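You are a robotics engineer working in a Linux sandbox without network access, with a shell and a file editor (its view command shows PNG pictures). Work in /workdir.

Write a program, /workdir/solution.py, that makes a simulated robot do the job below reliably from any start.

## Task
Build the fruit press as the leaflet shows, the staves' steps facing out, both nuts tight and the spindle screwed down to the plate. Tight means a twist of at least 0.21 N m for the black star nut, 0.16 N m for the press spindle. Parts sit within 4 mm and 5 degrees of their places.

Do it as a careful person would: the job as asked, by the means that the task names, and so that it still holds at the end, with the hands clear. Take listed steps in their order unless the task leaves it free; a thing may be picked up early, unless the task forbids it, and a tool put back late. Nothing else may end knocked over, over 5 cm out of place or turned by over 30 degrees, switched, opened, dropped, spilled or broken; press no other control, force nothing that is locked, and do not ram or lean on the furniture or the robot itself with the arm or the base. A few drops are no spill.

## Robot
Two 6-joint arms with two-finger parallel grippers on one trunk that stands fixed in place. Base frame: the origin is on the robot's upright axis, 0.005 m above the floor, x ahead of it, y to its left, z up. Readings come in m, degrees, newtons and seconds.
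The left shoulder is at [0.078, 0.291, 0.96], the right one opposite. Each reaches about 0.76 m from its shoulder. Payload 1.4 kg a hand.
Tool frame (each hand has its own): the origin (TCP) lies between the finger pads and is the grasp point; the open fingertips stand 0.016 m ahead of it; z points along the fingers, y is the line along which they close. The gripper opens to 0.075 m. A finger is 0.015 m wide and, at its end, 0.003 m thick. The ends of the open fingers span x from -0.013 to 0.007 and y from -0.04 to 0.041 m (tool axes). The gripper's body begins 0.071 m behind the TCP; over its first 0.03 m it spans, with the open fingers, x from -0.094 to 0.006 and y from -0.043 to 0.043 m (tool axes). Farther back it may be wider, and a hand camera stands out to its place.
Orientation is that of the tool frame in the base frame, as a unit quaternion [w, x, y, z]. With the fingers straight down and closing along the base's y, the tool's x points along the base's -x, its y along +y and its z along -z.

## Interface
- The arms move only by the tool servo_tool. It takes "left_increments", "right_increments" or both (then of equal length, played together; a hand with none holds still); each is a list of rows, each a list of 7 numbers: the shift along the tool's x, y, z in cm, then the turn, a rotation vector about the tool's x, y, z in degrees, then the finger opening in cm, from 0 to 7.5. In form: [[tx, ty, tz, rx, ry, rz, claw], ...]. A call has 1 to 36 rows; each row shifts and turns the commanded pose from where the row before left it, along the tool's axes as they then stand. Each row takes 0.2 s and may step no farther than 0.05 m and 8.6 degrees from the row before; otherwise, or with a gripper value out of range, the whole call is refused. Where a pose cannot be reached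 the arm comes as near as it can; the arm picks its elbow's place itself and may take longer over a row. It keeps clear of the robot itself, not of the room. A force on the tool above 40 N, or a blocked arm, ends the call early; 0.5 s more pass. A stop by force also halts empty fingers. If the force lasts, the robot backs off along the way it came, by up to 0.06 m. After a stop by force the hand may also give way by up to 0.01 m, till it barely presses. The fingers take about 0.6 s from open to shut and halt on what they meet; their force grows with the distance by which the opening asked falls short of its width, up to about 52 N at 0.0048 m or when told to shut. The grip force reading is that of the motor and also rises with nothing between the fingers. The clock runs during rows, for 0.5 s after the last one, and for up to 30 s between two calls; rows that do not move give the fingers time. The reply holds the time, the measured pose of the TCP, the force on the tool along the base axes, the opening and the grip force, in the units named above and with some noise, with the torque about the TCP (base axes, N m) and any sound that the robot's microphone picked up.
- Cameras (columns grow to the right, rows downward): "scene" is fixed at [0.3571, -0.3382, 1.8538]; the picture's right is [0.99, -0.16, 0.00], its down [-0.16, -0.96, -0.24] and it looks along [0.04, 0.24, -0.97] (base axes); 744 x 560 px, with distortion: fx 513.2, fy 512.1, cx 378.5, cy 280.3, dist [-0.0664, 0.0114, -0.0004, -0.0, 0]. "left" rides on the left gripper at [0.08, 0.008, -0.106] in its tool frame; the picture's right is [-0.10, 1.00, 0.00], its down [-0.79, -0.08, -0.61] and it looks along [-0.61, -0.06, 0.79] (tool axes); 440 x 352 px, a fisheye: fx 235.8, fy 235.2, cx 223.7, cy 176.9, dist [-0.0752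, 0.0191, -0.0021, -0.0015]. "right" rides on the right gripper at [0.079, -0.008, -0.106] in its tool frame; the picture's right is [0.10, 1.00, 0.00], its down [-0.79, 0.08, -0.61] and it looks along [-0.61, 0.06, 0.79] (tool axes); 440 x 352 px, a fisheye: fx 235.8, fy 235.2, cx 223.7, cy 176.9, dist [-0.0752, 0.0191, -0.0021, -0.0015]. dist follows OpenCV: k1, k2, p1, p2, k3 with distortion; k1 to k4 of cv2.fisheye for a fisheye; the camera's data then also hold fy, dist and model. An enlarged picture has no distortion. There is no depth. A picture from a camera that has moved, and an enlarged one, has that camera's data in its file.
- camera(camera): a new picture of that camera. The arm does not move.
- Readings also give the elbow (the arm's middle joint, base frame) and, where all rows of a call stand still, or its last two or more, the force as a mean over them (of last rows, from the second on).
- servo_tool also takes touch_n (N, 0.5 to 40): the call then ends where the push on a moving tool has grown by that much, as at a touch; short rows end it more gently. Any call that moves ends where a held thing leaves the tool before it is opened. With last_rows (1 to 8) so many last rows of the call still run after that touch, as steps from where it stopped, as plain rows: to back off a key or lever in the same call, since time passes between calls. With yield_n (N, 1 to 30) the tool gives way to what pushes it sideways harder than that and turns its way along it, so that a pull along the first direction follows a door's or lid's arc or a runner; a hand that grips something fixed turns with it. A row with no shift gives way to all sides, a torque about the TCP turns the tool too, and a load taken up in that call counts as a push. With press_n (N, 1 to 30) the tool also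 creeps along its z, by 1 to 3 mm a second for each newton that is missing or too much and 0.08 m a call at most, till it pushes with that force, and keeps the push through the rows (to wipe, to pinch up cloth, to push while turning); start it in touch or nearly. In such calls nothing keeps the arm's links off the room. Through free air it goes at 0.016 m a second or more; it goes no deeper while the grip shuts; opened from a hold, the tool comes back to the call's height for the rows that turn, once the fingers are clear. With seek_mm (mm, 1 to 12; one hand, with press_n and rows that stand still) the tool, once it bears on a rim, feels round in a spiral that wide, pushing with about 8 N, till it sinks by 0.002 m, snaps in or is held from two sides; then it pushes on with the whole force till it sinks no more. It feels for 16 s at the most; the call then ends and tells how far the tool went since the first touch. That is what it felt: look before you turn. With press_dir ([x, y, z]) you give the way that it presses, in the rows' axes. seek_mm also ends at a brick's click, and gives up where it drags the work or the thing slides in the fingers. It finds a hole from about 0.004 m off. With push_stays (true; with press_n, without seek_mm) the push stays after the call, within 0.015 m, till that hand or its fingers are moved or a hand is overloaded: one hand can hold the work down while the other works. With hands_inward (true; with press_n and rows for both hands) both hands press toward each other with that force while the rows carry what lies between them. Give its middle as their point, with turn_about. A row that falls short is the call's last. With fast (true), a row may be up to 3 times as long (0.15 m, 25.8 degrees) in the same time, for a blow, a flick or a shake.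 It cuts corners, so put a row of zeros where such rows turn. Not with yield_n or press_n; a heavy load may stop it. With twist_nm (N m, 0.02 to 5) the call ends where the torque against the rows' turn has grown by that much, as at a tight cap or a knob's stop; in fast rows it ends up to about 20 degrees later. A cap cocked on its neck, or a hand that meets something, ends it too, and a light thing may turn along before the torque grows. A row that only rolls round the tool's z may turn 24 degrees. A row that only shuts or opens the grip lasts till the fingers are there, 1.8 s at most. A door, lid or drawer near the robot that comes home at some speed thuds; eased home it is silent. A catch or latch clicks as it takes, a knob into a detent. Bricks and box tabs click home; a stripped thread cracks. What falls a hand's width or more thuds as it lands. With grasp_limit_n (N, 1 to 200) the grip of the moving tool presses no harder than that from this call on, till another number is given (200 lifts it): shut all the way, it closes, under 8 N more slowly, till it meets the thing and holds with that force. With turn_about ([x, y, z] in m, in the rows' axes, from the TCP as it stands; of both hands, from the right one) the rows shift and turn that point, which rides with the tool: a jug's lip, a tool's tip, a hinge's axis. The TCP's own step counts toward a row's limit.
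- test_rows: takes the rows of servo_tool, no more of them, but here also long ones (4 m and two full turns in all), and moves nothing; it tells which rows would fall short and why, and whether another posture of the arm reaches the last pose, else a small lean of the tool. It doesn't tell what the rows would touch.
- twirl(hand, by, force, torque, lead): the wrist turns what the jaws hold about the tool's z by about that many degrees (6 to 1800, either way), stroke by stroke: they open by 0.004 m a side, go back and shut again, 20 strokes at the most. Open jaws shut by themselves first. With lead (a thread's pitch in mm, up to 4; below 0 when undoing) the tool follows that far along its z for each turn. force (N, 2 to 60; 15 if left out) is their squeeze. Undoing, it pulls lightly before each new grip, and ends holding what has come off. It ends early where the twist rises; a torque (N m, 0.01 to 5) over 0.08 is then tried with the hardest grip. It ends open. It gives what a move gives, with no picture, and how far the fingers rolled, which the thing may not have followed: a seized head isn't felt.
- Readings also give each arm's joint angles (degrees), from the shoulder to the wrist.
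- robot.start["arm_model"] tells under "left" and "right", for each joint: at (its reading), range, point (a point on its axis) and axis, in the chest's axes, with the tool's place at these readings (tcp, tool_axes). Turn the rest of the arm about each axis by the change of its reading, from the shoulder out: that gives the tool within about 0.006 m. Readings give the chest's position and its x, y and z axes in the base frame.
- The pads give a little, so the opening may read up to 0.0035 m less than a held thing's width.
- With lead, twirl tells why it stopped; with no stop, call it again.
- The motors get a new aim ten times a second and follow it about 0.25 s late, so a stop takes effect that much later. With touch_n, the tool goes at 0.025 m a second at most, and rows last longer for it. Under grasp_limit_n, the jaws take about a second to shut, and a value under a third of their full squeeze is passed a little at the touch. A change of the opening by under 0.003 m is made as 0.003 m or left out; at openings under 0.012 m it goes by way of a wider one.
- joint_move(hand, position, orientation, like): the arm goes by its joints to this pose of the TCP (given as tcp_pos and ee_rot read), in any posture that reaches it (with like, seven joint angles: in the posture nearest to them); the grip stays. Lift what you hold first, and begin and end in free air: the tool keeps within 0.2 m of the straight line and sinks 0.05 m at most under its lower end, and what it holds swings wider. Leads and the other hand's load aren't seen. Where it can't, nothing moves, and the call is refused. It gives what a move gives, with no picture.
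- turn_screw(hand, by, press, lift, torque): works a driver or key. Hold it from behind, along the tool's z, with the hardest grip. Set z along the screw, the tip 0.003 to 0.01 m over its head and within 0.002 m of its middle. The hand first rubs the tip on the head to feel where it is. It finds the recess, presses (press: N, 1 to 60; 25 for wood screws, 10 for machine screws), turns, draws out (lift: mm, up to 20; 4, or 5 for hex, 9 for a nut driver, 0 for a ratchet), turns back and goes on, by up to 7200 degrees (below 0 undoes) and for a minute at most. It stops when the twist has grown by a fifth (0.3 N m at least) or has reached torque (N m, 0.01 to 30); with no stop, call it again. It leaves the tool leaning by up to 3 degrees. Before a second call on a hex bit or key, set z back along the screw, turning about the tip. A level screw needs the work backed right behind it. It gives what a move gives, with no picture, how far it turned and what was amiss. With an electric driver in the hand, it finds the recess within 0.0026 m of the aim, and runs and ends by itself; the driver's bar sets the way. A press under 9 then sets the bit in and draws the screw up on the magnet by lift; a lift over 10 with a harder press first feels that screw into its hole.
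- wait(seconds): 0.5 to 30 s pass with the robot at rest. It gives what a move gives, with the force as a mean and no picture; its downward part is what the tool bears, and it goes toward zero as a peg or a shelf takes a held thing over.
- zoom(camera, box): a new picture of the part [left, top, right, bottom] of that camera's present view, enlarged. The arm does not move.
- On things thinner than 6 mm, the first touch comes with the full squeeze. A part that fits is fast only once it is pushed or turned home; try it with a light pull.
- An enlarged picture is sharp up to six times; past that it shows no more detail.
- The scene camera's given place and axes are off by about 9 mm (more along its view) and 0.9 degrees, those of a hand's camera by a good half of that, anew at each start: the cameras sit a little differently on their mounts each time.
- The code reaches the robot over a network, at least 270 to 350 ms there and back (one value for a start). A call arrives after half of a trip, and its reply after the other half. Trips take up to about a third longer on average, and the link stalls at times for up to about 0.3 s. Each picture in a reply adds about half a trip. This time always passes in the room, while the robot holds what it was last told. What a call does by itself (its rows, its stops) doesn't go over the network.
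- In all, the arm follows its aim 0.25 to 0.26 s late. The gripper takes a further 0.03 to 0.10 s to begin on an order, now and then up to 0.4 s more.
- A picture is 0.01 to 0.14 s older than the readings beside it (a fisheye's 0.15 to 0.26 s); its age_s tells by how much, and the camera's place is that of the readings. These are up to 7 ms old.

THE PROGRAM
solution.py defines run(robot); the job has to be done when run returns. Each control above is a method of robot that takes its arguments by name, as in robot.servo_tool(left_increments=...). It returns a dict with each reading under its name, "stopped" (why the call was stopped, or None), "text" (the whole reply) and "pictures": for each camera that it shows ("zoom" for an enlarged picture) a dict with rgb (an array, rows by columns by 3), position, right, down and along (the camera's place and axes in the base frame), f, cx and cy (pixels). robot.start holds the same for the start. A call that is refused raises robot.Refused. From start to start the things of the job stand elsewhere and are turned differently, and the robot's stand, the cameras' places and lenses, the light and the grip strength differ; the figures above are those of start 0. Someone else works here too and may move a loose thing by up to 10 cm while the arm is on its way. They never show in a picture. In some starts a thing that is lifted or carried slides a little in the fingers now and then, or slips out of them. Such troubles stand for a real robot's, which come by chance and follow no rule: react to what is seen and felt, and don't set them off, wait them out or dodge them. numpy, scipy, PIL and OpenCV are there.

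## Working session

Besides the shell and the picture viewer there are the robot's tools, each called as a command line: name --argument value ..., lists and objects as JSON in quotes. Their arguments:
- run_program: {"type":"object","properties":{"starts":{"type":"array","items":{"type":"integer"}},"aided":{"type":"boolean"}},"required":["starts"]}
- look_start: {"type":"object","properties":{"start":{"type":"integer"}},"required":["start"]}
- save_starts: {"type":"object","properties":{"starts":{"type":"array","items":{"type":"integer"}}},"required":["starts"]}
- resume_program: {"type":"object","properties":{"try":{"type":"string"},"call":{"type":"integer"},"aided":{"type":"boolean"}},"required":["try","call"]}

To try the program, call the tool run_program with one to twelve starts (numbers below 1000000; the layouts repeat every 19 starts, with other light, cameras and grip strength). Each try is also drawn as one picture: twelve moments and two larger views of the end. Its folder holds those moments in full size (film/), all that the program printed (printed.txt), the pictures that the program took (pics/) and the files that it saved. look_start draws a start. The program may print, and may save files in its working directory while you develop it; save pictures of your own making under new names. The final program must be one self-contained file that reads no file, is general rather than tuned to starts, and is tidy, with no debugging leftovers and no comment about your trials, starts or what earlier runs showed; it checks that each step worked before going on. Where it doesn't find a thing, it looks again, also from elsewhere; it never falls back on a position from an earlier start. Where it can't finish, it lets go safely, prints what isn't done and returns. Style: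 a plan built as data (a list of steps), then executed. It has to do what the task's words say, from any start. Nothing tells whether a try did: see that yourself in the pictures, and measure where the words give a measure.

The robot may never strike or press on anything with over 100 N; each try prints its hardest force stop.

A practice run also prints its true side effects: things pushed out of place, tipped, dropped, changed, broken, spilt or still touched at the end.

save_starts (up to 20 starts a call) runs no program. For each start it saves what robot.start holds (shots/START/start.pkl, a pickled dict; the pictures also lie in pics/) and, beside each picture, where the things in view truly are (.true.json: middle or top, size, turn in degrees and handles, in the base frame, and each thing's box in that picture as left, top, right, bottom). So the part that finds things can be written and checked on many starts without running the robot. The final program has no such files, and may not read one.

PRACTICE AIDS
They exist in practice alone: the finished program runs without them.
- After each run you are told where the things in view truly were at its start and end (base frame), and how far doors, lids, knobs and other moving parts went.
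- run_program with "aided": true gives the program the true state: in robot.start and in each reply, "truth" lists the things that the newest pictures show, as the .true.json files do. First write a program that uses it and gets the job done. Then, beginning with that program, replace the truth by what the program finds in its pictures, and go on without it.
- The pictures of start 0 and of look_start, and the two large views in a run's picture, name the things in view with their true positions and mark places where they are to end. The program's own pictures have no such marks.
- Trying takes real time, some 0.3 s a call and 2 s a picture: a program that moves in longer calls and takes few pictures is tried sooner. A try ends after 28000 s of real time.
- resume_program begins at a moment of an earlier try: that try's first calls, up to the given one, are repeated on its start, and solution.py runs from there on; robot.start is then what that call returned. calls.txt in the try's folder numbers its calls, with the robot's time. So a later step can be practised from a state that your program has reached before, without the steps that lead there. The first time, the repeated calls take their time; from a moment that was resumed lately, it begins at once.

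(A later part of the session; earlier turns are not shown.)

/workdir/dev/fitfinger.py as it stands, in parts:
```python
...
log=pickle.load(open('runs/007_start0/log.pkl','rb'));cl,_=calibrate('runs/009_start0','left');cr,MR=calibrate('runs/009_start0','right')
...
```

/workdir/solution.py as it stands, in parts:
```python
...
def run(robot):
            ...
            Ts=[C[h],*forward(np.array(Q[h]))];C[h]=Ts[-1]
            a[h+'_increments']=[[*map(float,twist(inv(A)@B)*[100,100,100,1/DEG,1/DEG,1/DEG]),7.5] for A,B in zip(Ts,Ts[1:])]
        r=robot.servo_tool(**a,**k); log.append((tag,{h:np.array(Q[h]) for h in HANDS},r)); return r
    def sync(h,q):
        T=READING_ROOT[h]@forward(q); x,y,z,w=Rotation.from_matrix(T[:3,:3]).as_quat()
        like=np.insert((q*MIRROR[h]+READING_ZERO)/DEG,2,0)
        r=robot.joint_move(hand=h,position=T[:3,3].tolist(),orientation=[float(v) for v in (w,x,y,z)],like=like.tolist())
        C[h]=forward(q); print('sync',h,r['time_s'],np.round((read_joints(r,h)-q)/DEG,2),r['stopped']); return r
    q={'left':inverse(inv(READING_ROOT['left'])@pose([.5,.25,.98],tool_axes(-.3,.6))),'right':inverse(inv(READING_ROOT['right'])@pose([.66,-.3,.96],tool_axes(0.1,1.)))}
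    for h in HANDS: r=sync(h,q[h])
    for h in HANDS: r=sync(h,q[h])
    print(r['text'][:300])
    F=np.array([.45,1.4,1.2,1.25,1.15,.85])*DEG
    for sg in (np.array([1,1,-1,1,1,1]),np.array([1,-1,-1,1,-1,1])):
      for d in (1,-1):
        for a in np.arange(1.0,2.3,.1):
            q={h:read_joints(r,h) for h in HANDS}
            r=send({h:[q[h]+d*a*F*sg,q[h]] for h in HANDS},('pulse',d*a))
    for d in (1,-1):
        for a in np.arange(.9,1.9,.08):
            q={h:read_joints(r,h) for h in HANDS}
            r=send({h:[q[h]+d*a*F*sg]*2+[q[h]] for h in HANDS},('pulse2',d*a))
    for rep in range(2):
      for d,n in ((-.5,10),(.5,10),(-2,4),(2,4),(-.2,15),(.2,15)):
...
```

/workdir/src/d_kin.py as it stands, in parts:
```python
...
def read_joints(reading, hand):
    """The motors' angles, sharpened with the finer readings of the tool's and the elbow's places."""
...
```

run_program --starts '[0,3]' --aided true

```text
start 0: the program crashed; ended at 67 s after 55 calls; force stops 0; side effects: none; picture: runs/011_start0/film.png
truly, at the start (base frame, m): fruit press base middle [0.561, -0.039, 0.839], turned -84.0 degrees; white juice cup middle [0.406, -0.288, 0.752], turned 168.0 degrees; oak stave middle [0.403, 0.362, 0.783], turned 146.0 degrees; oak stave middle [0.39, 0.087, 0.783], turned 12.0 degrees; oak stave middle [0.331, 0.073, 0.783], turned -130.0 degrees; oak stave middle [0.322, 0.203, 0.783], turned 155.0 degrees; oak stave middle [0.534, 0.353, 0.783], turned -41.0 degrees; oak stave middle [0.493, 0.198, 0.783], turned 101.0 degrees; oak stave middle [0.403, 0.036, 0.783], turned -81.0 degrees; oak stave middle [0.317, 0.252, 0.783], turned 161.0 degrees; wide black hoop middle [0.594, 0.218, 0.743], turned -90.0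 degrees; narrow steel hoop middle [0.665, -0.31, 0.743], turned -81.0 degrees; oak pressing plate middle [0.509, -0.286, 0.783], turned 98.0 degrees; red crossbar middle [0.592, -0.483, 0.746], turned 177.0 degrees; black star nut middle [0.381, -0.16, 0.743], turned -113.0 degrees; black star nut middle [0.374, -0.089, 0.743], turned 11.0 degrees
truly, at the end (base frame, m): fruit press base middle [0.561, -0.039, 0.839], turned -84.0 degrees; white juice cup middle [0.406, -0.288, 0.752], turned 168.0 degrees; oak stave middle [0.403, 0.362, 0.783], turned 146.0 degrees; oak stave middle [0.39, 0.087, 0.783], turned 12.0 degrees; oak stave middle [0.331, 0.073, 0.783], turned -130.0 degrees; oak stave middle [0.322, 0.203, 0.783], turned 155.0 degrees; oak stave middle [0.534, 0.353, 0.783], turned -41.0 degrees; oak stave middle [0.493, 0.198, 0.783], turned 101.0 degrees; oak stave middle [0.403, 0.036, 0.783], turned -81.0 degrees; oak stave middle [0.317, 0.252, 0.783], turned 161.0 degrees; wide black hoop middle [0.594, 0.218, 0.743], turned -90.0 degrees; narrow steel hoop middle [0.665, -0.31, 0.743], turned -81.0 degrees; oak pressing plate middle [0.509, -0.286, 0.783], turned 98.0 degrees; red crossbar middle [0.592, -0.483, 0.746], turned 177.0 degrees; black star nut middle [0.381, -0.16, 0.743], turned -113.0 degrees; black star nut middle [0.374, -0.089, 0.743], turned 11.0 degrees
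sync left 1.2 [ 0.22 -0.59 -0.94  4.38 -2.13 -3.51] None
sync right 2.6 [ 0.85 -1.01  1.76  4.3   0.97 -2.25] None
sync left 3.7 [ 0.23 -0.59 -0.94  1.69 -1.12 -0.71] None
sync right 4.7 [ 0.35 -1.07  1.53  1.07  0.95 -1.14] None
time_s: 4.7
left_tcp_pos: [0.4974, 0.2547, 0.987]
left_ee_rot: [0.29, 0.132, 0.947, -0.036]
left_contact_force: [0.2, 0.7, 2.1]
left_torque: [0.06, 0.14, 0.1]
left_width: 0.0752
left_grasp_force: 0.1
left_joint angles: [4.7, 15.5, 0.0, 89.0, 41.9, 84.2, -9.5]
left_elbow: [0.15, 0.2931, 1.214]
right_
Traceback (most recent call last):
  File "solution.py", line 24, in run
    r=send({h:[q[h]+d*a*F*sg,q[h]] for h in HANDS},('pulse',d*a))
  File "solution.py", line 9, in send
    r=robot.servo_tool(**a,**k); log.append((tag,{h:np.array(Q[h]) for h in HANDS},r)); return r
Refused: row 1 steps farther than a row can; nothing moved

start 3: the program crashed; ended at 110 s after 84 calls; force stops 0; side effects: berry base is still touched; picture: runs/011_start3/film.png
truly, at the start (base frame, m): fruit press base middle [0.586, -0.2, 0.845], turned -98.0 degrees; white juice cup middle [0.343, -0.27, 0.759], turned 26.0 degrees; oak stave middle [0.363, -0.005, 0.789], turned -43.0 degrees; oak stave middle [0.56, 0.225, 0.789], turned 168.0 degrees; oak stave middle [0.361, 0.112, 0.789], turned -120.0 degrees; oak stave middle [0.401, 0.233, 0.789], turned -90.0 degrees; oak stave middle [0.519, 0.127, 0.789], turned 128.0 degrees; oak stave middle [0.345, 0.056, 0.789], turned -161.0 degrees; oak stave middle [0.497, 0.221, 0.789], turned 82.0 degrees; oak stave middle [0.509, 0.025, 0.789], turned 103.0 degrees; wide black hoop middle [0.625, 0.067, 0.75], turned -88.0 degrees; narrow steel hoop middle [0.61, -0.55, 0.75], turned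 -173.0 degrees; oak pressing plate middle [0.447, -0.413, 0.79], turned -85.0 degrees; red crossbar middle [0.347, -0.506, 0.753], turned -92.0 degrees; black star nut middle [0.396, -0.062, 0.75], turned -52.0 degrees; black star nut middle [0.364, -0.142, 0.75], turned 116.0 degrees
truly, at the end (base frame, m): fruit press base middle [0.588, -0.202, 0.845], turned -98.0 degrees; white juice cup middle [0.343, -0.27, 0.759], turned 26.0 degrees; oak stave middle [0.363, -0.005, 0.789], turned -43.0 degrees; oak stave middle [0.56, 0.225, 0.789], turned 168.0 degrees; oak stave middle [0.361, 0.112, 0.789], turned -120.0 degrees; oak stave middle [0.401, 0.233, 0.789], turned -90.0 degrees; oak stave middle [0.519, 0.127, 0.789], turned 128.0 degrees; oak stave middle [0.345, 0.056, 0.789], turned -161.0 degrees; oak stave middle [0.497, 0.221, 0.789], turned 82.0 degrees; oak stave middle [0.509, 0.025, 0.789], turned 103.0 degrees; wide black hoop middle [0.625, 0.067, 0.75], turned -88.0 degrees; narrow steel hoop middle [0.61, -0.55, 0.75], turned -173.0 degrees; oak pressing plate middle [0.447, -0.413, 0.79], turned -85.0 degrees; red crossbar middle [0.347, -0.506, 0.753], turned -92.0 degrees; black star nut middle [0.396, -0.062, 0.75], turned -52.0 degrees; black star nut middle [0.364, -0.142, 0.75], turned 116.0 degrees
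sync left 1.2 [-0.43 -0.98  1.26  3.   -1.12  1.69] None
sync right 2.7 [-0.32 -1.51  1.46  5.16  1.48  2.44] None
sync left 3.7 [-0.37 -0.94  1.17  1.19 -1.    0.81] None
sync right 4.7 [-0.32 -1.5   1.18  1.58  0.96  0.94] None
time_s: 4.7
left_tcp_pos: [0.4905, 0.2516, 0.9776]
left_ee_rot: [0.28, 0.15, 0.947, -0.036]
left_contact_force: [-7.6, -0.9, -2.9]
left_torque: [0.15, 0.11, -0.02]
left_width: 0.0749
left_grasp_force: 0.0
left_joint angles: [5.3, 15.1, 0.0, 91.1, 41.4, 84.1, -11.0]
left_elbow: [0.1492, 0.2921, 1.215
Traceback (most recent call last):
  File "solution.py", line 33, in run
    r=send({h:[*(Q[h]+np.sign(d)*sg*F),*[Q[h][-1]+np.sign(d)*sg*F]*3,Q[h][-1]] for h in HANDS},('move',d))
  File "solution.py", line 9, in send
    r=robot.servo_tool(**a,**k); log.append((tag,{h:np.array(Q[h]) for h in HANDS},r)); return r
Refused: row 1 steps farther than a row can; nothing moved
```

```bash
cd /workdir && sed -i "s/\[.5,.25,.98\]/[.5,.3,1.05]/; s/\[.66,-.3,.96\]/[.6,-.45,1.06]/; s/tool_axes(0.1,1.)/tool_axes(-0.2,1.)/; s/np.arange(1.0,2.3,.1)/np.arange(1.0,2.1,.1)/; s/r=robot.servo_tool(\*\*a,\*\*k); log.append((tag,{h:np.array(Q\[h\]) for h in HANDS},r)); return r/big=max(max(norm(x[:3])\/4.9,norm(x[3:6])\/8.5) for v in a.values() for x in v)>1\n        r=robot.servo_tool(**a,**({'fast':True} if big else {})); log.append((tag+(big,),{h:np.array(Q[h]) for h in HANDS},r)); pickle.dump(log,open('log.pkl','wb')); return r/" solution.py && cat > dev/t.py <<'EOF'
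exec(open('/workdir/dev/lib.py').read())
np.set_printoptions(precision=2,suppress=True,linewidth=200,sign=' ',floatmode='fixed')
for f in sys.argv[1:]:
    L=pickle.load(open(f+'/log.pkl','rb'))
    for (t0,Q0,r0),(t,Q,r) in zip(L,L[1:]):
        print(t[0],'%5.2f'%t[1],int(t[2]),'%.1f'%(r['time_s']-r0['time_s']),*[(read_joints(r,h)-(Q[h][-1]))/DEG*np.sign(Q[h][-2]-Q[h][-1]) for h in HANDS])
EOF
```

```text
(no output)
```

run_program --starts '[0,3]' --aided true

```text
start 0: the program ran to its end; ended at 142 s after 86 calls; force stops 0; side effects: none; picture: runs/012_start0/film.png
truly, at the start (base frame, m): fruit press base middle [0.561, -0.039, 0.839], turned -84.0 degrees; white juice cup middle [0.406, -0.288, 0.752], turned 168.0 degrees; oak stave middle [0.403, 0.362, 0.783], turned 146.0 degrees; oak stave middle [0.39, 0.087, 0.783], turned 12.0 degrees; oak stave middle [0.331, 0.073, 0.783], turned -130.0 degrees; oak stave middle [0.322, 0.203, 0.783], turned 155.0 degrees; oak stave middle [0.534, 0.353, 0.783], turned -41.0 degrees; oak stave middle [0.493, 0.198, 0.783], turned 101.0 degrees; oak stave middle [0.403, 0.036, 0.783], turned -81.0 degrees; oak stave middle [0.317, 0.252, 0.783], turned 161.0 degrees; wide black hoop middle [0.594, 0.218, 0.743], turned -90.0 degrees; narrow steel hoop middle [0.665, -0.31, 0.743], turned -81.0 degrees; oak pressing plate middle [0.509, -0.286, 0.783], turned 98.0 degrees; red crossbar middle [0.592, -0.483, 0.746], turned 177.0 degrees; black star nut middle [0.381, -0.16, 0.743], turned -113.0 degrees; black star nut middle [0.374, -0.089, 0.743], turned 11.0 degrees
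truly, at the end (base frame, m): fruit press base middle [0.561, -0.039, 0.839], turned -84.0 degrees; white juice cup middle [0.406, -0.288, 0.752], turned 168.0 degrees; oak stave middle [0.403, 0.362, 0.783], turned 146.0 degrees; oak stave middle [0.39, 0.087, 0.783], turned 12.0 degrees; oak stave middle [0.331, 0.073, 0.783], turned -130.0 degrees; oak stave middle [0.322, 0.203, 0.783], turned 155.0 degrees; oak stave middle [0.534, 0.353, 0.783], turned -41.0 degrees; oak stave middle [0.493, 0.198, 0.783], turned 101.0 degrees; oak stave middle [0.403, 0.036, 0.783], turned -81.0 degrees; oak stave middle [0.317, 0.252, 0.783], turned 161.0 degrees; wide black hoop middle [0.594, 0.218, 0.743], turned -90.0 degrees; narrow steel hoop middle [0.665, -0.31, 0.743], turned -81.0 degrees; oak pressing plate middle [0.509, -0.286, 0.783], turned 98.0 degrees; red crossbar middle [0.592, -0.483, 0.746], turned 177.0 degrees; black star nut middle [0.381, -0.16, 0.743], turned -113.0 degrees; black star nut middle [0.374, -0.089, 0.743], turned 11.0 degrees
sync left 1.2 [ 0.38 -1.1   1.08  2.55 -2.26 -3.39] None
sync right 2.7 [ 0.11 -1.06  0.92  4.12  1.13 -2.34] None
sync left 3.7 [ 0.39 -1.01  0.89  1.87 -1.07 -0.6 ] None
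sync right 4.7 [ 0.14 -1.11  0.9   1.32  1.12 -0.82] None
time_s: 4.7
left_tcp_pos: [0.4885, 0.3051, 1.0489]
left_ee_rot: [0.276, 0.131, 0.951, -0.039]
left_contact_force: [-8.2, -0.2, -4.1]
left_torque: [0.04, 0.18, 0.09]
left_width: 0.0752
left_grasp_force: 0.0
left_joint angles: [-2.9, 16.9, 0.0, 72.3, 59.8, 80.1, -15.9]
left_elbow: [0.156, 0.3051, 1.21

start 3: the program ran to its end; ended at 142 s after 86 calls; force stops 0; side effects: none; picture: runs/012_start3/film.png
truly, at the start (base frame, m): fruit press base middle [0.586, -0.2, 0.845], turned -98.0 degrees; white juice cup middle [0.343, -0.27, 0.759], turned 26.0 degrees; oak stave middle [0.363, -0.005, 0.789], turned -43.0 degrees; oak stave middle [0.56, 0.225, 0.789], turned 168.0 degrees; oak stave middle [0.361, 0.112, 0.789], turned -120.0 degrees; oak stave middle [0.401, 0.233, 0.789], turned -90.0 degrees; oak stave middle [0.519, 0.127, 0.789], turned 128.0 degrees; oak stave middle [0.345, 0.056, 0.789], turned -161.0 degrees; oak stave middle [0.497, 0.221, 0.789], turned 82.0 degrees; oak stave middle [0.509, 0.025, 0.789], turned 103.0 degrees; wide black hoop middle [0.625, 0.067, 0.75], turned -88.0 degrees; narrow steel hoop middle [0.61, -0.55, 0.75], turned -173.0 degrees; oak pressing plate middle [0.447, -0.413, 0.79], turned -85.0 degrees; red crossbar middle [0.347, -0.506, 0.753], turned -92.0 degrees; black star nut middle [0.396, -0.062, 0.75], turned -52.0 degrees; black star nut middle [0.364, -0.142, 0.75], turned 116.0 degrees
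truly, at the end (base frame, m): fruit press base middle [0.586, -0.2, 0.845], turned -98.0 degrees; white juice cup middle [0.343, -0.27, 0.759], turned 26.0 degrees; oak stave middle [0.363, -0.005, 0.789], turned -43.0 degrees; oak stave middle [0.56, 0.225, 0.789], turned 168.0 degrees; oak stave middle [0.361, 0.112, 0.789], turned -120.0 degrees; oak stave middle [0.401, 0.233, 0.789], turned -90.0 degrees; oak stave middle [0.519, 0.127, 0.789], turned 128.0 degrees; oak stave middle [0.345, 0.056, 0.789], turned -161.0 degrees; oak stave middle [0.497, 0.221, 0.789], turned 82.0 degrees; oak stave middle [0.509, 0.025, 0.789], turned 103.0 degrees; wide black hoop middle [0.625, 0.067, 0.75], turned -88.0 degrees; narrow steel hoop middle [0.61, -0.55, 0.75], turned -173.0 degrees; oak pressing plate middle [0.447, -0.413, 0.79], turned -85.0 degrees; red crossbar middle [0.347, -0.506, 0.753], turned -92.0 degrees; black star nut middle [0.396, -0.062, 0.75], turned -52.0 degrees; black star nut middle [0.364, -0.142, 0.75], turned 116.0 degrees
sync left 1.1 [-0.36 -1.36  1.19  1.68 -1.39  1.4 ] None
sync right 2.6 [-0.96 -1.25  1.32  2.93  1.25  1.88] None
sync left 3.6 [-0.34 -1.26  1.18  1.11 -0.91  0.94] None
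sync right 4.7 [-0.59 -1.26  1.29  1.21  0.72  0.56] None
time_s: 4.7
left_tcp_pos: [0.4907, 0.3003, 1.0501]
left_ee_rot: [0.283, 0.151, 0.947, -0.036]
left_contact_force: [-7.4, -1.3, -4.6]
left_torque: [0.15, 0.07, -0.01]
left_width: 0.0749
left_grasp_force: 0.0
left_joint angles: [-2.2, 16.6, 0.0, 72.6, 59.1, 79.9, -17.4]
left_elbow: [0.1551, 0.3039, 1.
```

```bash
cd /workdir && python dev/t.py runs/012_start0; python dev/t.py runs/012_start3 | sed -n '1,22p;70,90p'
```

```text
pulse  1.10 0 1.2 [ 0.02 -0.04  0.01  0.03 -0.00  0.01] [ 0.02  0.04  0.05  0.02 -0.00  0.01]
pulse  1.20 0 1.2 [ 0.00  0.00 -0.00  0.00  0.00  0.00] [ 0.00  0.01 -0.00 -0.00  0.00 -0.00]
pulse  1.30 0 1.3 [ 0.01  0.00  0.00 -0.00 -0.00  0.00] [ 0.03  0.01  0.01 -0.01  0.02  0.00]
pulse  1.40 0 1.2 [ 0.09 -0.03 -0.06 -0.06  0.06  0.10] [ 0.00 -0.00 -0.00  0.00 -0.04 -0.02]
pulse  1.50 0 1.2 [-0.01  0.04  0.06  0.07  0.01  0.10] [ 0.09 -0.02 -0.01  0.00  0.10  0.01]
pulse  1.60 0 1.2 [-0.01  0.01  0.01 -0.00  0.04  0.09] [ 0.02 -0.01 -0.00  0.00  0.03 -0.01]
pulse  1.70 0 1.3 [ 0.03  0.12 -0.02 -0.02 -0.04  0.02] [-0.07  0.10  0.23  0.30 -0.04 -0.00]
pulse  1.80 0 1.3 [-0.02  0.25  0.10  0.01  0.14  0.08] [-0.02  0.05  0.10  0.27  0.03  0.12]
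pulse  1.90 0 1.2 [ 0.03  0.22  0.01  0.04  0.17  0.07] [-0.06  0.04 -0.01  0.01  0.07  0.09]
pulse  2.00 0 1.2 [-0.01  0.49  0.20  0.02  0.13  0.10] [-0.05  0.40  0.43  0.39  0.11  0.11]
pulse -1.00 0 1.2 [ 0.07  0.00  0.00 -0.00  0.01 -0.02] [ 0.02  0.00  0.00 -0.00 -0.00  0.00]
pulse -1.10 0 1.2 [ 0.00  0.02  0.11  0.05  0.00  0.00] [-0.03  0.01  0.01 -0.01 -0.01 -0.01]
pulse -1.20 0 1.2 [ 0.01  0.00  0.00  0.00 -0.00  0.00] [ 0.02  0.03  0.02  0.00  0.00  0.00]
pulse -1.30 0 1.2 [-0.05  0.01  0.23 -0.03  0.00  0.09] [-0.00 -0.02  0.07 -0.04 -0.01  0.01]
pulse -1.40 0 1.3 [ 0.05 -0.00  0.46  0.03  0.02  0.07] [ 0.04  0.00  0.00 -0.00  0.02  0.01]
pulse -1.50 0 1.2 [ 0.03 -0.03  0.18  0.00 -0.02  0.22] [ 0.07 -0.00  0.03  0.02  0.07  0.02]
pulse -1.60 0 1.3 [-0.02 -0.02  0.10 -0.01  0.02  0.09] [ 0.01  0.01  0.57  0.12  0.09  0.07]
pulse -1.70 0 1.2 [ 0.05 -0.02  0.20  0.03  0.01  0.18] [-0.02 -0.04  0.33  0.21 -0.00  0.00]
pulse -1.80 0 1.2 [-0.02  0.06  0.20 -0.01 -0.04  0.14] [ 0.06  0.02  0.29  0.15  0.01 -0.02]
pulse -1.90 0 1.3 [ 0.01  0.17  0.73  0.25  0.02  0.21] [-0.01  0.04  0.21  0.12  0.10  0.13]
pulse -2.00 0 1.2 [ 0.08  0.29  0.78  0.21  0.19  0.29] [ 0.10  0.02  0.38  0.30  0.01  0.06]
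pulse  1.00 0 1.2 [-0.05  0.04 -0.08 -0.08  0.02  0.02] [-0.00 -0.01 -0.00 -0.00 -0.00  0.07]
pulse  1.10 0 1.2 [ 0.04 -0.01 -0.01  0.00 -0.03  0.08] [ 0.01  0.00 -0.00  0.01  0.04 -0.01]
pulse  1.20 0 1.3 [ 0.00 -0.00 -0.00  0.00 -0.00  0.00] [ 0.05 -0.00  0.00 -0.00 -0.06  0.02]
pulse  1.30 0 1.2 [ 0.03  0.04 -0.02 -0.00  0.01  0.01] [ 0.09 -0.04  0.01 -0.03  0.02 -0.00]
pulse  1.40 0 1.2 [ 0.01 -0.04  0.15  0.09  0.00  0.00] [ 0.03  0.01 -0.01  0.01  0.01 -0.03]
pulse  1.50 0 1.3 [ 0.01 -0.02  0.04  0.02 -0.01  0.07] [-0.07 -0.01  0.00 -0.01  0.01  0.02]
pulse  1.60 0 1.2 [ 0.06 -0.03  0.41  0.06 -0.01  0.12] [-0.08  0.01 -0.00  0.01  0.01  0.02]
pulse  1.70 0 1.2 [ 0.12  0.00  0.11  0.10  0.01  0.28] [-0.05 -0.05  0.10  0.21 -0.01 -0.02]
pulse  1.80 0 1.2 [-0.04 -0.01  0.10  0.09  0.12  0.11] [ 0.00  0.04  0.39  0.44  0.28  0.04]
pulse  1.90 0 1.2 [ 0.00  0.02  0.12  0.13  0.10  0.22] [ 0.00 -0.08  1.08  0.68  0.31  0.05]
pulse  2.00 0 1.2 [ 0.04  0.00  0.00 -0.02  0.09  0.30] [ 0.01  0.02  1.03  0.58  0.28  0.01]
pulse -1.00 0 1.3 [ 0.02 -0.01  0.24 -0.03 -0.01  0.10] [-0.04 -0.01 -0.00 -0.01  0.07 -0.01]
pulse -1.10 0 1.2 [-0.11  0.03 -0.02 -0.07  0.03  0.01] [ 0.03 -0.00  0.00 -0.00  0.00  0.01]
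pulse -1.20 0 1.5 [ 0.01 -0.02  0.48  0.11  0.01  0.10] [-0.01 -0.00 -0.01  0.00 -0.03 -0.02]
pulse -1.30 0 1.2 [-0.01  0.04  0.11  0.02 -0.02  0.10] [ 0.00  0.01  0.00  0.01  0.03  0.02]
pulse -1.40 0 1.2 [ 0.04 -0.03  0.71  0.07  0.01  0.00] [-0.06 -0.01  0.11 -0.01  0.02 -0.01]
pulse -1.50 0 1.4 [-0.05  0.02  0.16  0.03  0.00  0.20] [-0.02 -0.00  0.78  0.23 -0.01  0.00]
pulse -1.60 0 1.2 [ 0.11  0.02  1.26  0.19  0.00  0.01] [-0.06 -0.01  0.90  0.30  0.02 -0.03]
pulse -1.70 0 1.4 [ 0.05 -0.02  1.23  0.26 -0.02  0.27] [ 0.05  0.01  0.58  0.32 -0.05  0.04]
pulse -1.80 0 1.2 [ 0.10  0.19  0.73  0.25  0.08  0.34] [-0.04  0.16  0.07  0.16  0.05  0.01]
pulse -1.90 0 1.3 [ 0.13  0.11  0.93  0.19  0.01  0.16] [-0.04 -0.01  0.49  0.10 -0.02  0.06]
pulse -2.00 0 1.3 [ 0.10 -0.00  1.33  0.29  0.03  0.30] [-0.01  0.17  1.00  0.43  0.32 -0.01]
pulse2  0.90 0 1.4 [-0.07 -0.03  0.02  0.03  0.04 -0.01] [ 0.01 -0.00 -0.01  0.01  0.03  0.02]
pulse2  0.98 0 1.4 [ 0.08 -0.01  0.03  0.05 -0.01  0.03] [-0.01  0.01 -0.00  0.01 -0.00 -0.00]
pulse2  1.06 0 1.4 [-0.03  0.03  0.18  0.09 -0.03  0.30] [ 0.01 -0.01  0.00 -0.01  0.00  0.00]
pulse2  1.14 0 1.6 [-0.05 -0.00  0.01 -0.01  0.04  0.17] [ 0.08 -0.02  0.25  0.29  0.01  0.06]
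pulse2  1.22 0 1.4 [-0.00 -0.01  0.26  0.24  0.02  0.32] [ 0.09 -0.01  0.17  0.32  0.00  0.09]
pulse2  1.30 0 1.5 [ 0.10  0.14  0.06  0.06 -0.00  0.41] [ 0.00  0.03 -0.05 -0.04 -0.01  0.11]
pulse2  1.38 0 1.5 [ 0.22  0.17 -0.12  0.08  0.07  0.49] [-0.06 -0.03  0.03  0.04  0.04  0.04]
pulse2  1.46 0 1.6 [ 0.14  0.39  0.07  0.04  0.20  0.61] [-0.02  0.01  0.82  0.50  0.08  0.08]
pulse2  1.54 0 1.4 [ 0.14  0.57 -0.07  0.01  0.10  0.60] [-0.01  0.02  0.80  0.59  0.51  0.08]
pulse2  1.62 0 1.4 [ 0.20  0.52 -0.01  0.43  0.09  0.59] [ 0.11  0.01  0.10  0.29  0.42  0.20]
pulse2  1.70 0 1.4 [ 0.15  0.94 -0.32 -0.02  0.40  0.41] [ 0.15  0.02  0.22  0.28  0.25  0.31]
pulse2  1.78 0 1.4 [ 0.22  1.01 -0.02  0.04  0.40  0.57] [ 0.21  0.62 -0.02  0.22  0.32  0.23]
pulse2  1.86 0 1.4 [ 0.30  0.44  0.61  0.26  0.28  0.63] [ 0.51  0.16  0.33  0.46  0.09  0.47]
pulse2 -0.90 0 1.5 [-0.09  0.05  0.09 -0.00 -0.03  0.00] [-0.14  0.00  0.22  0.07 -0.00 -0.04]
pulse2 -0.98 0 1.3 [ 0.03 -0.03  0.67  0.02 -0.08  0.21] [-0.05 -0.02  0.05  0.03  0.02 -0.08]
pulse2 -1.06 0 1.5 [-0.06  0.02  0.83  0.06  0.02  0.19] [-0.11  0.03  0.12  0.08  0.09  0.02]
pulse2 -1.14 0 1.5 [ 0.05  0.27  0.26  0.06  0.01  0.18] [-0.03 -0.05  0.37  0.13  0.10  0.01]
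pulse2 -1.22 0 1.4 [ 0.09  0.50  0.12 -0.05 -0.00  0.23] [ 0.02  0.02  1.05  0.35  0.18  0.08]
pulse2 -1.30 0 1.4 [-0.10  0.42  0.69  0.05  0.06  0.27] [ 0.05  0.09  0.20  0.01  0.02 -0.01]
pulse2 -1.38 0 1.6 [-0.04 -0.00  1.82  0.27 -0.01  0.25] [ 0.07  0.11  0.77  0.32 -0.01  0.04]
pulse2 -1.46 0 1.4 [-0.11  0.32  1.78  0.54  0.20  0.27] [-0.06  0.84  0.02  0.19  0.26  0.24]
pulse2 -1.54 0 1.4 [ 0.04  0.91  1.03  0.24  0.32  0.11] [ 0.08  0.90  0.01 -0.02  0.15  0.23]
pulse2 -1.62 0 1.4 [ 0.02  0.96  1.27  0.31  0.23  0.34] [ 0.05  0.88  0.11  0.20  0.16  0.30]
pulse2 -1.70 0 1.4 [ 0.05  0.93  1.45  0.50  0.27  0.26] [ 0.19  0.90  0.18  0.22  0.11  0.41]
pulse2 -1.78 0 1.4 [ 0.02  0.83  1.47  0.56  0.38  0.50] [ 0.21  1.03  0.41  0.40  0.20  0.39]
pulse2 -1.86 0 1.6 [-0.05  1.03  1.16  0.17  0.38  0.51] [ 0.13  1.11  0.48  0.62  0.43  0.40]
move -0.50 0 3.8 [ 0.07 -0.05  0.78  0.08 -0.18  0.31] [-0.09 -0.15 -0.08 -0.22 -0.23 -0.20]
move  0.50 0 3.9 [-0.08 -0.45  0.46  0.41 -0.22  0.04] [-0.01 -0.84 -0.19 -0.30 -0.09 -0.02]
move -2.00 0 2.6 [-0.07  0.14  0.32 -0.58 -0.39  0.21] [ 0.29  0.06  0.60  0.29 -0.28  0.08]
move  2.00 0 2.6 [ 0.06  0.01  0.31  0.18 -0.20  0.37] [ 0.12 -0.85  0.72  0.38 -0.08 -0.32]
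move -0.20 0 4.8 [-0.12  0.12  0.56  0.02 -0.01 -0.10] [-0.23 -0.01 -0.04  0.09 -0.07 -0.21]
move  0.20 0 4.8 [-0.07 -0.41  0.21  0.16 -0.18  0.00] [-0.03 -1.16  0.35  0.30 -0.08 -0.08]
move -0.50 0 3.9 [ 0.11  0.47  0.18 -0.26 -0.19  0.19] [-0.17  0.16 -0.51 -0.30 -0.28 -0.14]
move  0.50 0 3.8 [-0.17 -0.28 -0.08 -0.09 -0.11  0.10] [-0.10 -1.16  0.18 -0.11  0.05 -0.23]
move -2.00 0 2.6 [ 0.08  0.02  1.19  0.39 -0.41  0.19] [-0.20  0.88 -1.11 -0.80  0.16 -0.45]
move  2.00 0 2.6 [-0.03 -0.03 -0.02 -0.29 -0.20  0.10] [ 0.27 -0.25 -0.20 -0.18 -0.35  0.03]
move -0.20 0 4.8 [-0.01 -0.11  0.59  0.03 -0.09  0.33] [ 0.00  0.15 -0.45 -0.23 -0.28 -0.02]
move  0.20 0 4.9 [-0.06 -0.28  0.10 -0.07 -0.29  0.13] [ 0.16 -1.55  0.61  0.27 -0.41  0.09]
pulse  1.10 0 1.3 [-0.05 -0.02 -0.00  0.01  0.00  0.02] [-0.07  0.00  0.04  0.07 -0.02  0.02]
pulse  1.20 0 1.2 [-0.01  0.03 -0.01  0.01 -0.01 -0.01] [ 0.01  0.01  0.03  0.05  0.03 -0.01]
pulse  1.30 0 1.2 [ 0.00 -0.03 -0.01  0.11  0.03 -0.01] [-0.00 -0.01  0.00  0.01  0.09  0.10]
pulse  1.40 0 1.2 [ 0.01  0.25  0.23  0.29 -0.02  0.05] [ 0.02 -0.02  0.02  0.08  0.07  0.00]
pulse  1.50 0 1.2 [ 0.00 -0.00 -0.04 -0.05  0.18 -0.01] [ 0.00 -0.00 -0.00 -0.00  0.04  0.02]
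pulse  1.60 0 1.2 [-0.03  0.26  0.22  0.19  0.02 -0.01] [-0.01 -0.00 -0.00  0.00  0.08 -0.00]
pulse  1.70 0 1.2 [ 0.04  0.35  0.36  0.33  0.20  0.08] [ 0.01 -0.00  0.03 -0.00  0.28  0.18]
pulse  1.80 0 1.3 [-0.03  0.28  0.11  0.21  0.09  0.02] [-0.06  0.05  0.04  0.05  0.14  0.13]
pulse  1.90 0 1.2 [ 0.01  0.15  0.04  0.07  0.20 -0.01] [-0.04  0.17  0.22  0.09  0.16  0.26]
pulse  2.00 0 1.2 [-0.05  0.18  0.01  0.19  0.19  0.15] [-0.00  0.28  0.35  0.23  0.24  0.13]
pulse -1.00 0 1.2 [ 0.03  0.03  0.36  0.08 -0.02 -0.03] [ 0.01 -0.00  0.04  0.06 -0.00  0.00]
pulse -1.10 0 1.2 [ 0.06 -0.02  0.26  0.12 -0.00  0.01] [ 0.01  0.00  0.18  0.02 -0.00  0.01]
pulse -1.20 0 1.2 [ 0.00  0.00  0.35  0.14  0.02  0.07] [-0.00  0.02  0.13 -0.03 -0.00  0.00]
pulse -1.30 0 1.2 [ 0.01  0.01  0.23  0.07  0.00 -0.00] [-0.08 -0.01  0.53  0.17 -0.06  0.09]
pulse -1.40 0 1.2 [-0.00  0.02  0.37  0.18 -0.02  0.04] [-0.05 -0.03  0.67  0.26 -0.01  0.00]
pulse -1.50 0 1.2 [ 0.02  0.01  0.48  0.22  0.01  0.06] [ 0.01  0.01  0.70  0.27  0.01  0.01]
pulse -1.60 0 1.2 [ 0.04 -0.01  0.19  0.09 -0.02  0.08] [ 0.03 -0.02  0.33  0.10  0.06 -0.02]
pulse -1.70 0 1.2 [-0.05  0.01  0.25  0.13  0.02  0.05] [ 0.02  0.00  0.58  0.20  0.01  0.01]
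pulse -1.80 0 1.2 [ 0.01  0.08  0.64  0.30  0.04 -0.01] [-0.01 -0.01  0.73  0.38  0.09  0.21]
pulse -1.90 0 1.3 [ 0.01  0.12  0.69  0.40  0.14  0.28] [ 0.01 -0.00  0.76  0.32  0.11  0.28]
pulse -2.00 0 1.2 [-0.01  0.30  0.78  0.40  0.23  0.08] [-0.01  0.00  0.90  0.41  0.21  0.12]
pulse  1.00 0 1.2 [-0.04 -0.03  0.02  0.01  0.06 -0.01] [-0.03 -0.01 -0.01 -0.00  0.10  0.01]
move -0.50 0 3.9 [-0.10 -0.17  0.55  0.02 -0.14  0.15] [-0.11 -0.30  0.42 -0.31 -0.20  0.13]
move  0.50 0 3.8 [-0.08 -0.39 -0.16  0.16  0.06 -0.03] [-0.06 -1.05  0.40  0.02  0.08  0.15]
move -2.00 0 2.6 [ 0.07  0.04  0.39  0.15 -0.23  0.31] [-0.02 -0.11  0.39 -0.28 -0.21 -0.04]
move  2.00 0 2.6 [-0.01 -0.05 -0.03  0.08 -0.17 -0.16] [-0.01 -0.58 -0.03 -0.42 -0.01  0.04]
move -0.20 0 4.8 [-0.07 -0.02  0.49  0.18 -0.05  0.14] [-0.13 -0.29  0.37  0.11 -0.10  0.14]
move  0.20 0 5.1 [-0.12 -0.29  0.59  0.66  0.00 -0.32] [-0.19 -0.80 -0.51 -0.49  0.01  0.12]
move -0.50 0 3.8 [ 0.04  0.36  0.18 -0.04 -0.13  0.17] [-0.08  0.03 -0.04 -0.47 -0.21  0.07]
move  0.50 0 3.8 [-0.11 -0.22 -0.29  0.09  0.01 -0.27] [-0.17 -0.75 -0.35 -0.36  0.07  0.08]
move -2.00 0 2.6 [-0.02  0.24  0.10 -0.16 -0.21 -0.16] [-0.00 -0.12  0.70 -0.30  0.06 -0.00]
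move  2.00 0 2.6 [ 0.06  0.01  0.08  0.41 -0.01 -0.19] [-0.07 -0.60  0.21 -0.09  0.06 -0.08]
move -0.20 0 4.8 [ 0.00 -0.21  0.37  0.21 -0.07  0.01] [-0.06  0.06  0.02 -0.31 -0.03 -0.00]
move  0.20 0 4.8 [-0.13 -0.44  0.18  0.52  0.05 -0.19] [-0.19 -0.77  0.67  0.39 -0.02  0.16]
```

```bash
cd /workdir && cat dev/fitfinger.py dev/fitarm2.py dev/armcal.py; python - <<'EOF'
import pickle
L=pickle.load(open('runs/012_start0/log.pkl','rb'))
print(L[3][2]['text']); print(L[3][2].keys()); print(L[3][2]['truth'][:2])
EOF
head -8 runs/012_start0/calls.txt | cut -c1-200; ls -la --time-style=full-iso runs/012_start0
```

```text
exec(open('dev/armcal.py').read())
ZS=[16,13.5,2,-12,-24,-36,-48,-60]
D={}
for k,(a,b,c,d) in enumerate([(-2,4.5,0,2.5),(-6,6.5,0,3.2),(-13,6.8,0,5.5),(-22,6.8,.3,8),(-31,6.8,1,13),(-42,6.8,1.5,18),(-62,6.8,2,23),(-93,6.8,2.5,24)]): D.update({f'a{k}':a,f'b{k}':b,f'c{k}':c,f'd{k}':d})
def make(d): return Mesh([loft([[(d[f'a{k}'],d[f'c{k}'],z),(d[f'b{k}'],d[f'c{k}'],z),(d[f'b{k}'],d[f'd{k}'],z),(d[f'a{k}'],d[f'd{k}'],z)] for k,z in enumerate(ZS)],BLACK)])
class MFrame(Frame): pass
MIR=np.diag([1.,-1,1,1])
_R=Rendering.__init__
def init(self,view,bodies):
    _R(self,view,bodies)
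    for b,(n,T,_) in self.placed.items():
        if np.linalg.det(T)<0: self.rims[self.owner[:-1]==n]*=-1
Rendering.__init__=init
views=[];free={};bodies=[];cams=[]
def add(v,tool,w):
    fs=[Frame(pose([0,w/2,0]),tool,make(D)),Frame(MIR@pose([0,w/2,0]),tool,make(D))];v.only=fs;bodies.extend(fs);views.append(v);return fs
for d in sorted(glob.glob('runs/009*')):
    log=pickle.load(open(d+'/log.pkl','rb'))
    for h in HANDS:
        L=[l for l in log['log'] if l['tag']=='fing' and l['cam']==h];M=inv(read_pose(L[0]['r'],h))@campose(L[0]['pic']);cam=Frame(M.copy());tint=tint_of(log['start']['pictures'][h]['rgb'])
        for i,l in enumerate(L):
            fs=add(View(l['pic'],cam,tint),None,l['r'][h+'_width'])
            if i==2: fit(views[-1:],fs,{cam:[.004]*3+[.006]*3},reach=.015)
        free[cam]=[.003]*3+[.004]*3;cams.append((cam,M))
log=pickle.load(open('runs/007_start0/log.pkl','rb'));cl,_=calibrate('runs/009_start0','left');cr,MR=calibrate('runs/009_start0','right')
n0=len(views)
for l in log['log']:
    if l['tag']=='fingers':
        tool=Frame(cr(l['r'])@inv(MR));fs=add(View(l['pic'],Frame(cl(l['r'])),tint_of(log['start']['pictures']['left']['rgb'])),tool,l['r']['right_width']);free[tool]=[.005]*3+[.01]*3
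        fit(views[-1:],fs,{tool:free[tool]},reach=.015)
F=shape_fit(make,D,[k for k in D if k not in('b2','b6','c1')],bodies,views,free,widths=(12,8,5,3,2,2),most=300)
for c,M in cams: print(twist(inv(M)@c.local)/[MM,MM,MM,DEG,DEG,DEG])
print(np.round([[z]+[D[f'{c}{k}'] for c in 'abcd'] for k,z in enumerate(ZS)],1).tolist())
sheet([overlay(v,F,1.) for v in views[n0:]+[views[i] for i in (0,5,7,8,19,43)]],4,'v/a.png')
exec(open('dev/fitarm.py').read().split("for (d,h),g in G.items():")[0])
def fk(h,Q,lk):
    # each joint frame gets a small 6-dof error
    T,P,A=skeleton(h,Q)
    ex=lk[0]*(P[:,2]-P[:,1])/UPPER+lk[1]*(P[:,3]-P[:,2])/FORE+lk[2]*(P[:,4]-P[:,3])/WRIST+lk[3]*A[:,1]
    return shifted(T,ex)
for (d,h),g in G.items():
    Q=np.array([inverse(h,read_pose(r,h))[0] for r,_,_ in g]); M=inv(read_pose(g[0][0],h))@g[0][1]
    S=np.array([np.clip((r['cmd']-r['from'])/DEG/2,-1,1) for r,_,_ in g]); TG=np.array([grav(h,q) for q in Q])
    Cs=np.array([c for _,_,c in g])
    ctr=[t for t in json.load(open(f"shots/{d.split('start')[1]}/pics/000_scene.true.json"))['things'] if 'base' in t['name']][0]['centre']
    for name,use in (('all',[1,1,1,1,1,0]),('links',[1,1,1,1,1,1])):
        sd=np.concatenate([np.array(s)*max(u,1e-6) for s,u in zip(([.03]*6,[.004]*3+[.01]*3,[.02]*6,[.02]*6,[.01]*3+[.03]*3,[.01]*6),use)])
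        def res(x,raw=False):
            p=(x*sd).reshape(-1,6)
            T=shifted(turn_about(SHOULDER[h],p[4,3:]),p[4,:3])@fk(h,Q+p[0]+p[2]*TG+p[3]*S,p[5])@M@pose(p[1,:3],p[1,3:])
            e=np.array([np.r_[(c[:3,3]-t[:3,3])/MM,(apply(c@inv(t),ctr)-ctr)/MM,rotvec(c[:3,:3]@t[:3,:3].T)/DEG] for t,c in zip(T,Cs)])
            return e if raw else np.r_[(e*[.5,.5,.5,2,2,2,4,4,4]).ravel(),x]
        s=least_squares(res,np.zeros(len(sd)),loss='soft_l1',f_scale=2);e=res(s.x,1);p=(s.x*sd).reshape(-1,6)
        print(d[-7:],h,len(g),name,'rms',np.sqrt((e**2).mean(0)),p[5,:4]/MM)
        if name=='all':print('   off',p[0]/DEG,'mount',p[1,:3]/MM,p[1,3:]/DEG,'sag',p[2]/DEG,'\n   dir',(p[3])/DEG,'base',p[4,:3]/MM,p[4,3:]/DEG)
r=g[0][0];print({k:v for k,v in r.items() if 'chest' in k}); r=g[9][0];print({k:v for k,v in r.items() if 'chest' in k})
exec(open('dev/fitarm.py').read().split("for (d,h),g in G.items():")[0])
SAG=np.array([0,.035,.08,.35,.7,0])*DEG;DIR=-np.array([.2,.07,.03,.05,.14,.08])*DEG
def calibrate(d,h,show=False):
    g=G[d,h]
    Q=np.array([inverse(h,read_pose(r,h))[0] for r,_,_ in g]); M=inv(read_pose(g[0][0],h))@g[0][1]
    S=np.array([np.clip((r['cmd']-r['from'])/DEG/2,-1,1) for r,_,_ in g]); TG=np.array([grav(h,q) for q in Q])
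    Cs=np.array([c for _,_,c in g])
    ctr=[t for t in json.load(open(f"shots/{d.split('start')[1]}/pics/000_scene.true.json"))['things'] if 'base' in t['name']][0]['centre']
    sd=np.r_[[.01,.01,.01,.04,.03,.03],[.008]*3+[.006]*3,[.01]*3+[.01,.02,.004]]
    def cam(p,Q,TG,S): return shifted(turn_about(np.array(ctr),p[2,3:]),p[2,:3])@forward(h,Q+p[0]+SAG*TG+DIR*S)@M@pose(p[1,:3],p[1,3:])
    def res(x,raw=False):
        T=cam((x*sd).reshape(-1,6),Q,TG,S)
        e=np.array([np.r_[(c[:3,3]-t[:3,3])/MM,(apply(c@inv(t),ctr)-ctr)/MM,rotvec(c[:3,:3]@t[:3,:3].T)/DEG] for t,c in zip(T,Cs)])
        return e if raw else np.r_[(e*[.5,.5,.5,2,2,2,4,4,4]).ravel(),x]
    s=least_squares(res,np.zeros(len(sd)),loss='soft_l1',f_scale=2);e=res(s.x,1);p=(s.x*sd).reshape(-1,6)
    if show: print(d[-7:],h,np.sqrt((e**2).mean(0)),p[0]/DEG,p[1,:3]/MM,p[1,3:]/DEG,p[2,:3]/MM)
    def f(r): q=inverse(h,read_pose(r,h))[0]; return cam(p,q,grav(h,q),0)
    return f,M
if len(sys.argv)>1 and sys.argv[1]=='show':
    for k in G: calibrate(*k,True)
time_s: 9.7
left_tcp_pos: [0.488, 0.3058, 1.0492]
left_ee_rot: [0.277, 0.13, 0.951, -0.038]
left_contact_force: [-0.1, 0.7, -0.4]
left_torque: [0.01, 0.0, -0.02]
left_width: 0.0752
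left_grasp_force: 0.0
left_joint angles: [-3.0, 16.8, 0.0, 72.4, 59.8, 80.2, -15.8]
left_elbow: [0.156, 0.3051, 1.213]
right_tcp_pos: [0.5918, -0.4495, 1.0595]
right_ee_rot: [0.467, 0.085, 0.878, -0.059]
right_contact_force: [-0.4, 0.3, 0.6]
right_torque: [0.0, 0.01, 0.0]
right_width: 0.0752
right_grasp_force: 0.1
right_joint angles: [-16.3, 23.9, 0.0, 73.3, 26.7, 86.9, -3.7]
right_elbow: [0.1823, -0.336, 1.2012]
left joints allow a turn about the tool's z of: [100.0, -140.0]
right joints allow a turn about the tool's z of: [120.0, -110.0]
chest position: [-0.0, -0.0001, 0.9601]
chest axes: [[1.0, 0.0, 0.0], [0.0, 1.0, 0.0], [0.0, 0.0, 1.0]]
dict_keys(['stopped', 'text', 'time_s', 'left_tcp_pos', 'left_ee_rot', 'left_contact_force', 'left_torque', 'left_width', 'left_grasp_force', 'left_joint angles', 'left_elbow', 'right_tcp_pos', 'right_ee_rot', 'right_contact_force', 'right_torque', 'right_width', 'right_grasp_force', 'right_joint angles', 'right_elbow', "left joints allow a turn about the tool's z of", "right joints allow a turn about the tool's z of", 'chest position', 'chest axes', 'truth', 'pictures'])
[{'name': 'fruit press base', 'centre': [0.561, -0.039, 0.839], 'size': [0.25, 0.24, 0.207], 'yaw': -84.0, 'tilt': 0, 'foot_top_z': [0.735, 0.942]}, {'name': 'white juice cup', 'centre': [0.406, -0.288, 0.752], 'size': [0.056, 0.056, 0.034], 'yaw': 168.0, 'tilt': 0, 'foot_top_z': [0.735, 0.769]}]
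1 1.2 s joint_move
2 2.7 s joint_move
3 3.7 s joint_move
4 4.7 s joint_move
5 6.0 s servo_tool
6 7.2 s servo_tool
7 8.4 s servo_tool
8 9.7 s servo_tool
total 1744
drwxr-xr-x  4 agent agent    4096 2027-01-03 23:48:00.171570296 +0000 .
drwxr-xr-x 16 agent agent    4096 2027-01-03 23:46:26.699566353 +0000 ..
-rw-r--r--  1 agent agent    1801 1970-01-01 00:00:00.000000000 +0000 calls.txt
drwxr-xr-x  2 agent agent    4096 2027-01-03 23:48:00.159570295 +0000 film
-rw-r--r--  1 agent agent 1361484 1970-01-01 00:00:00.000000000 +0000 film.png
-rw-r--r--  1 agent agent  393021 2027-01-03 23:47:54.135570041 +0000 log.pkl
drwxr-xr-x  2 agent agent    4096 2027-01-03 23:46:26.990518864 +0000 pics
-rw-r--r--  1 agent agent     531 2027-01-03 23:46:30.627846295 +0000 printed.txt
-rw-r--r--  1 agent agent    2167 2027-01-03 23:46:26.704238599 +0000 solution.py
```

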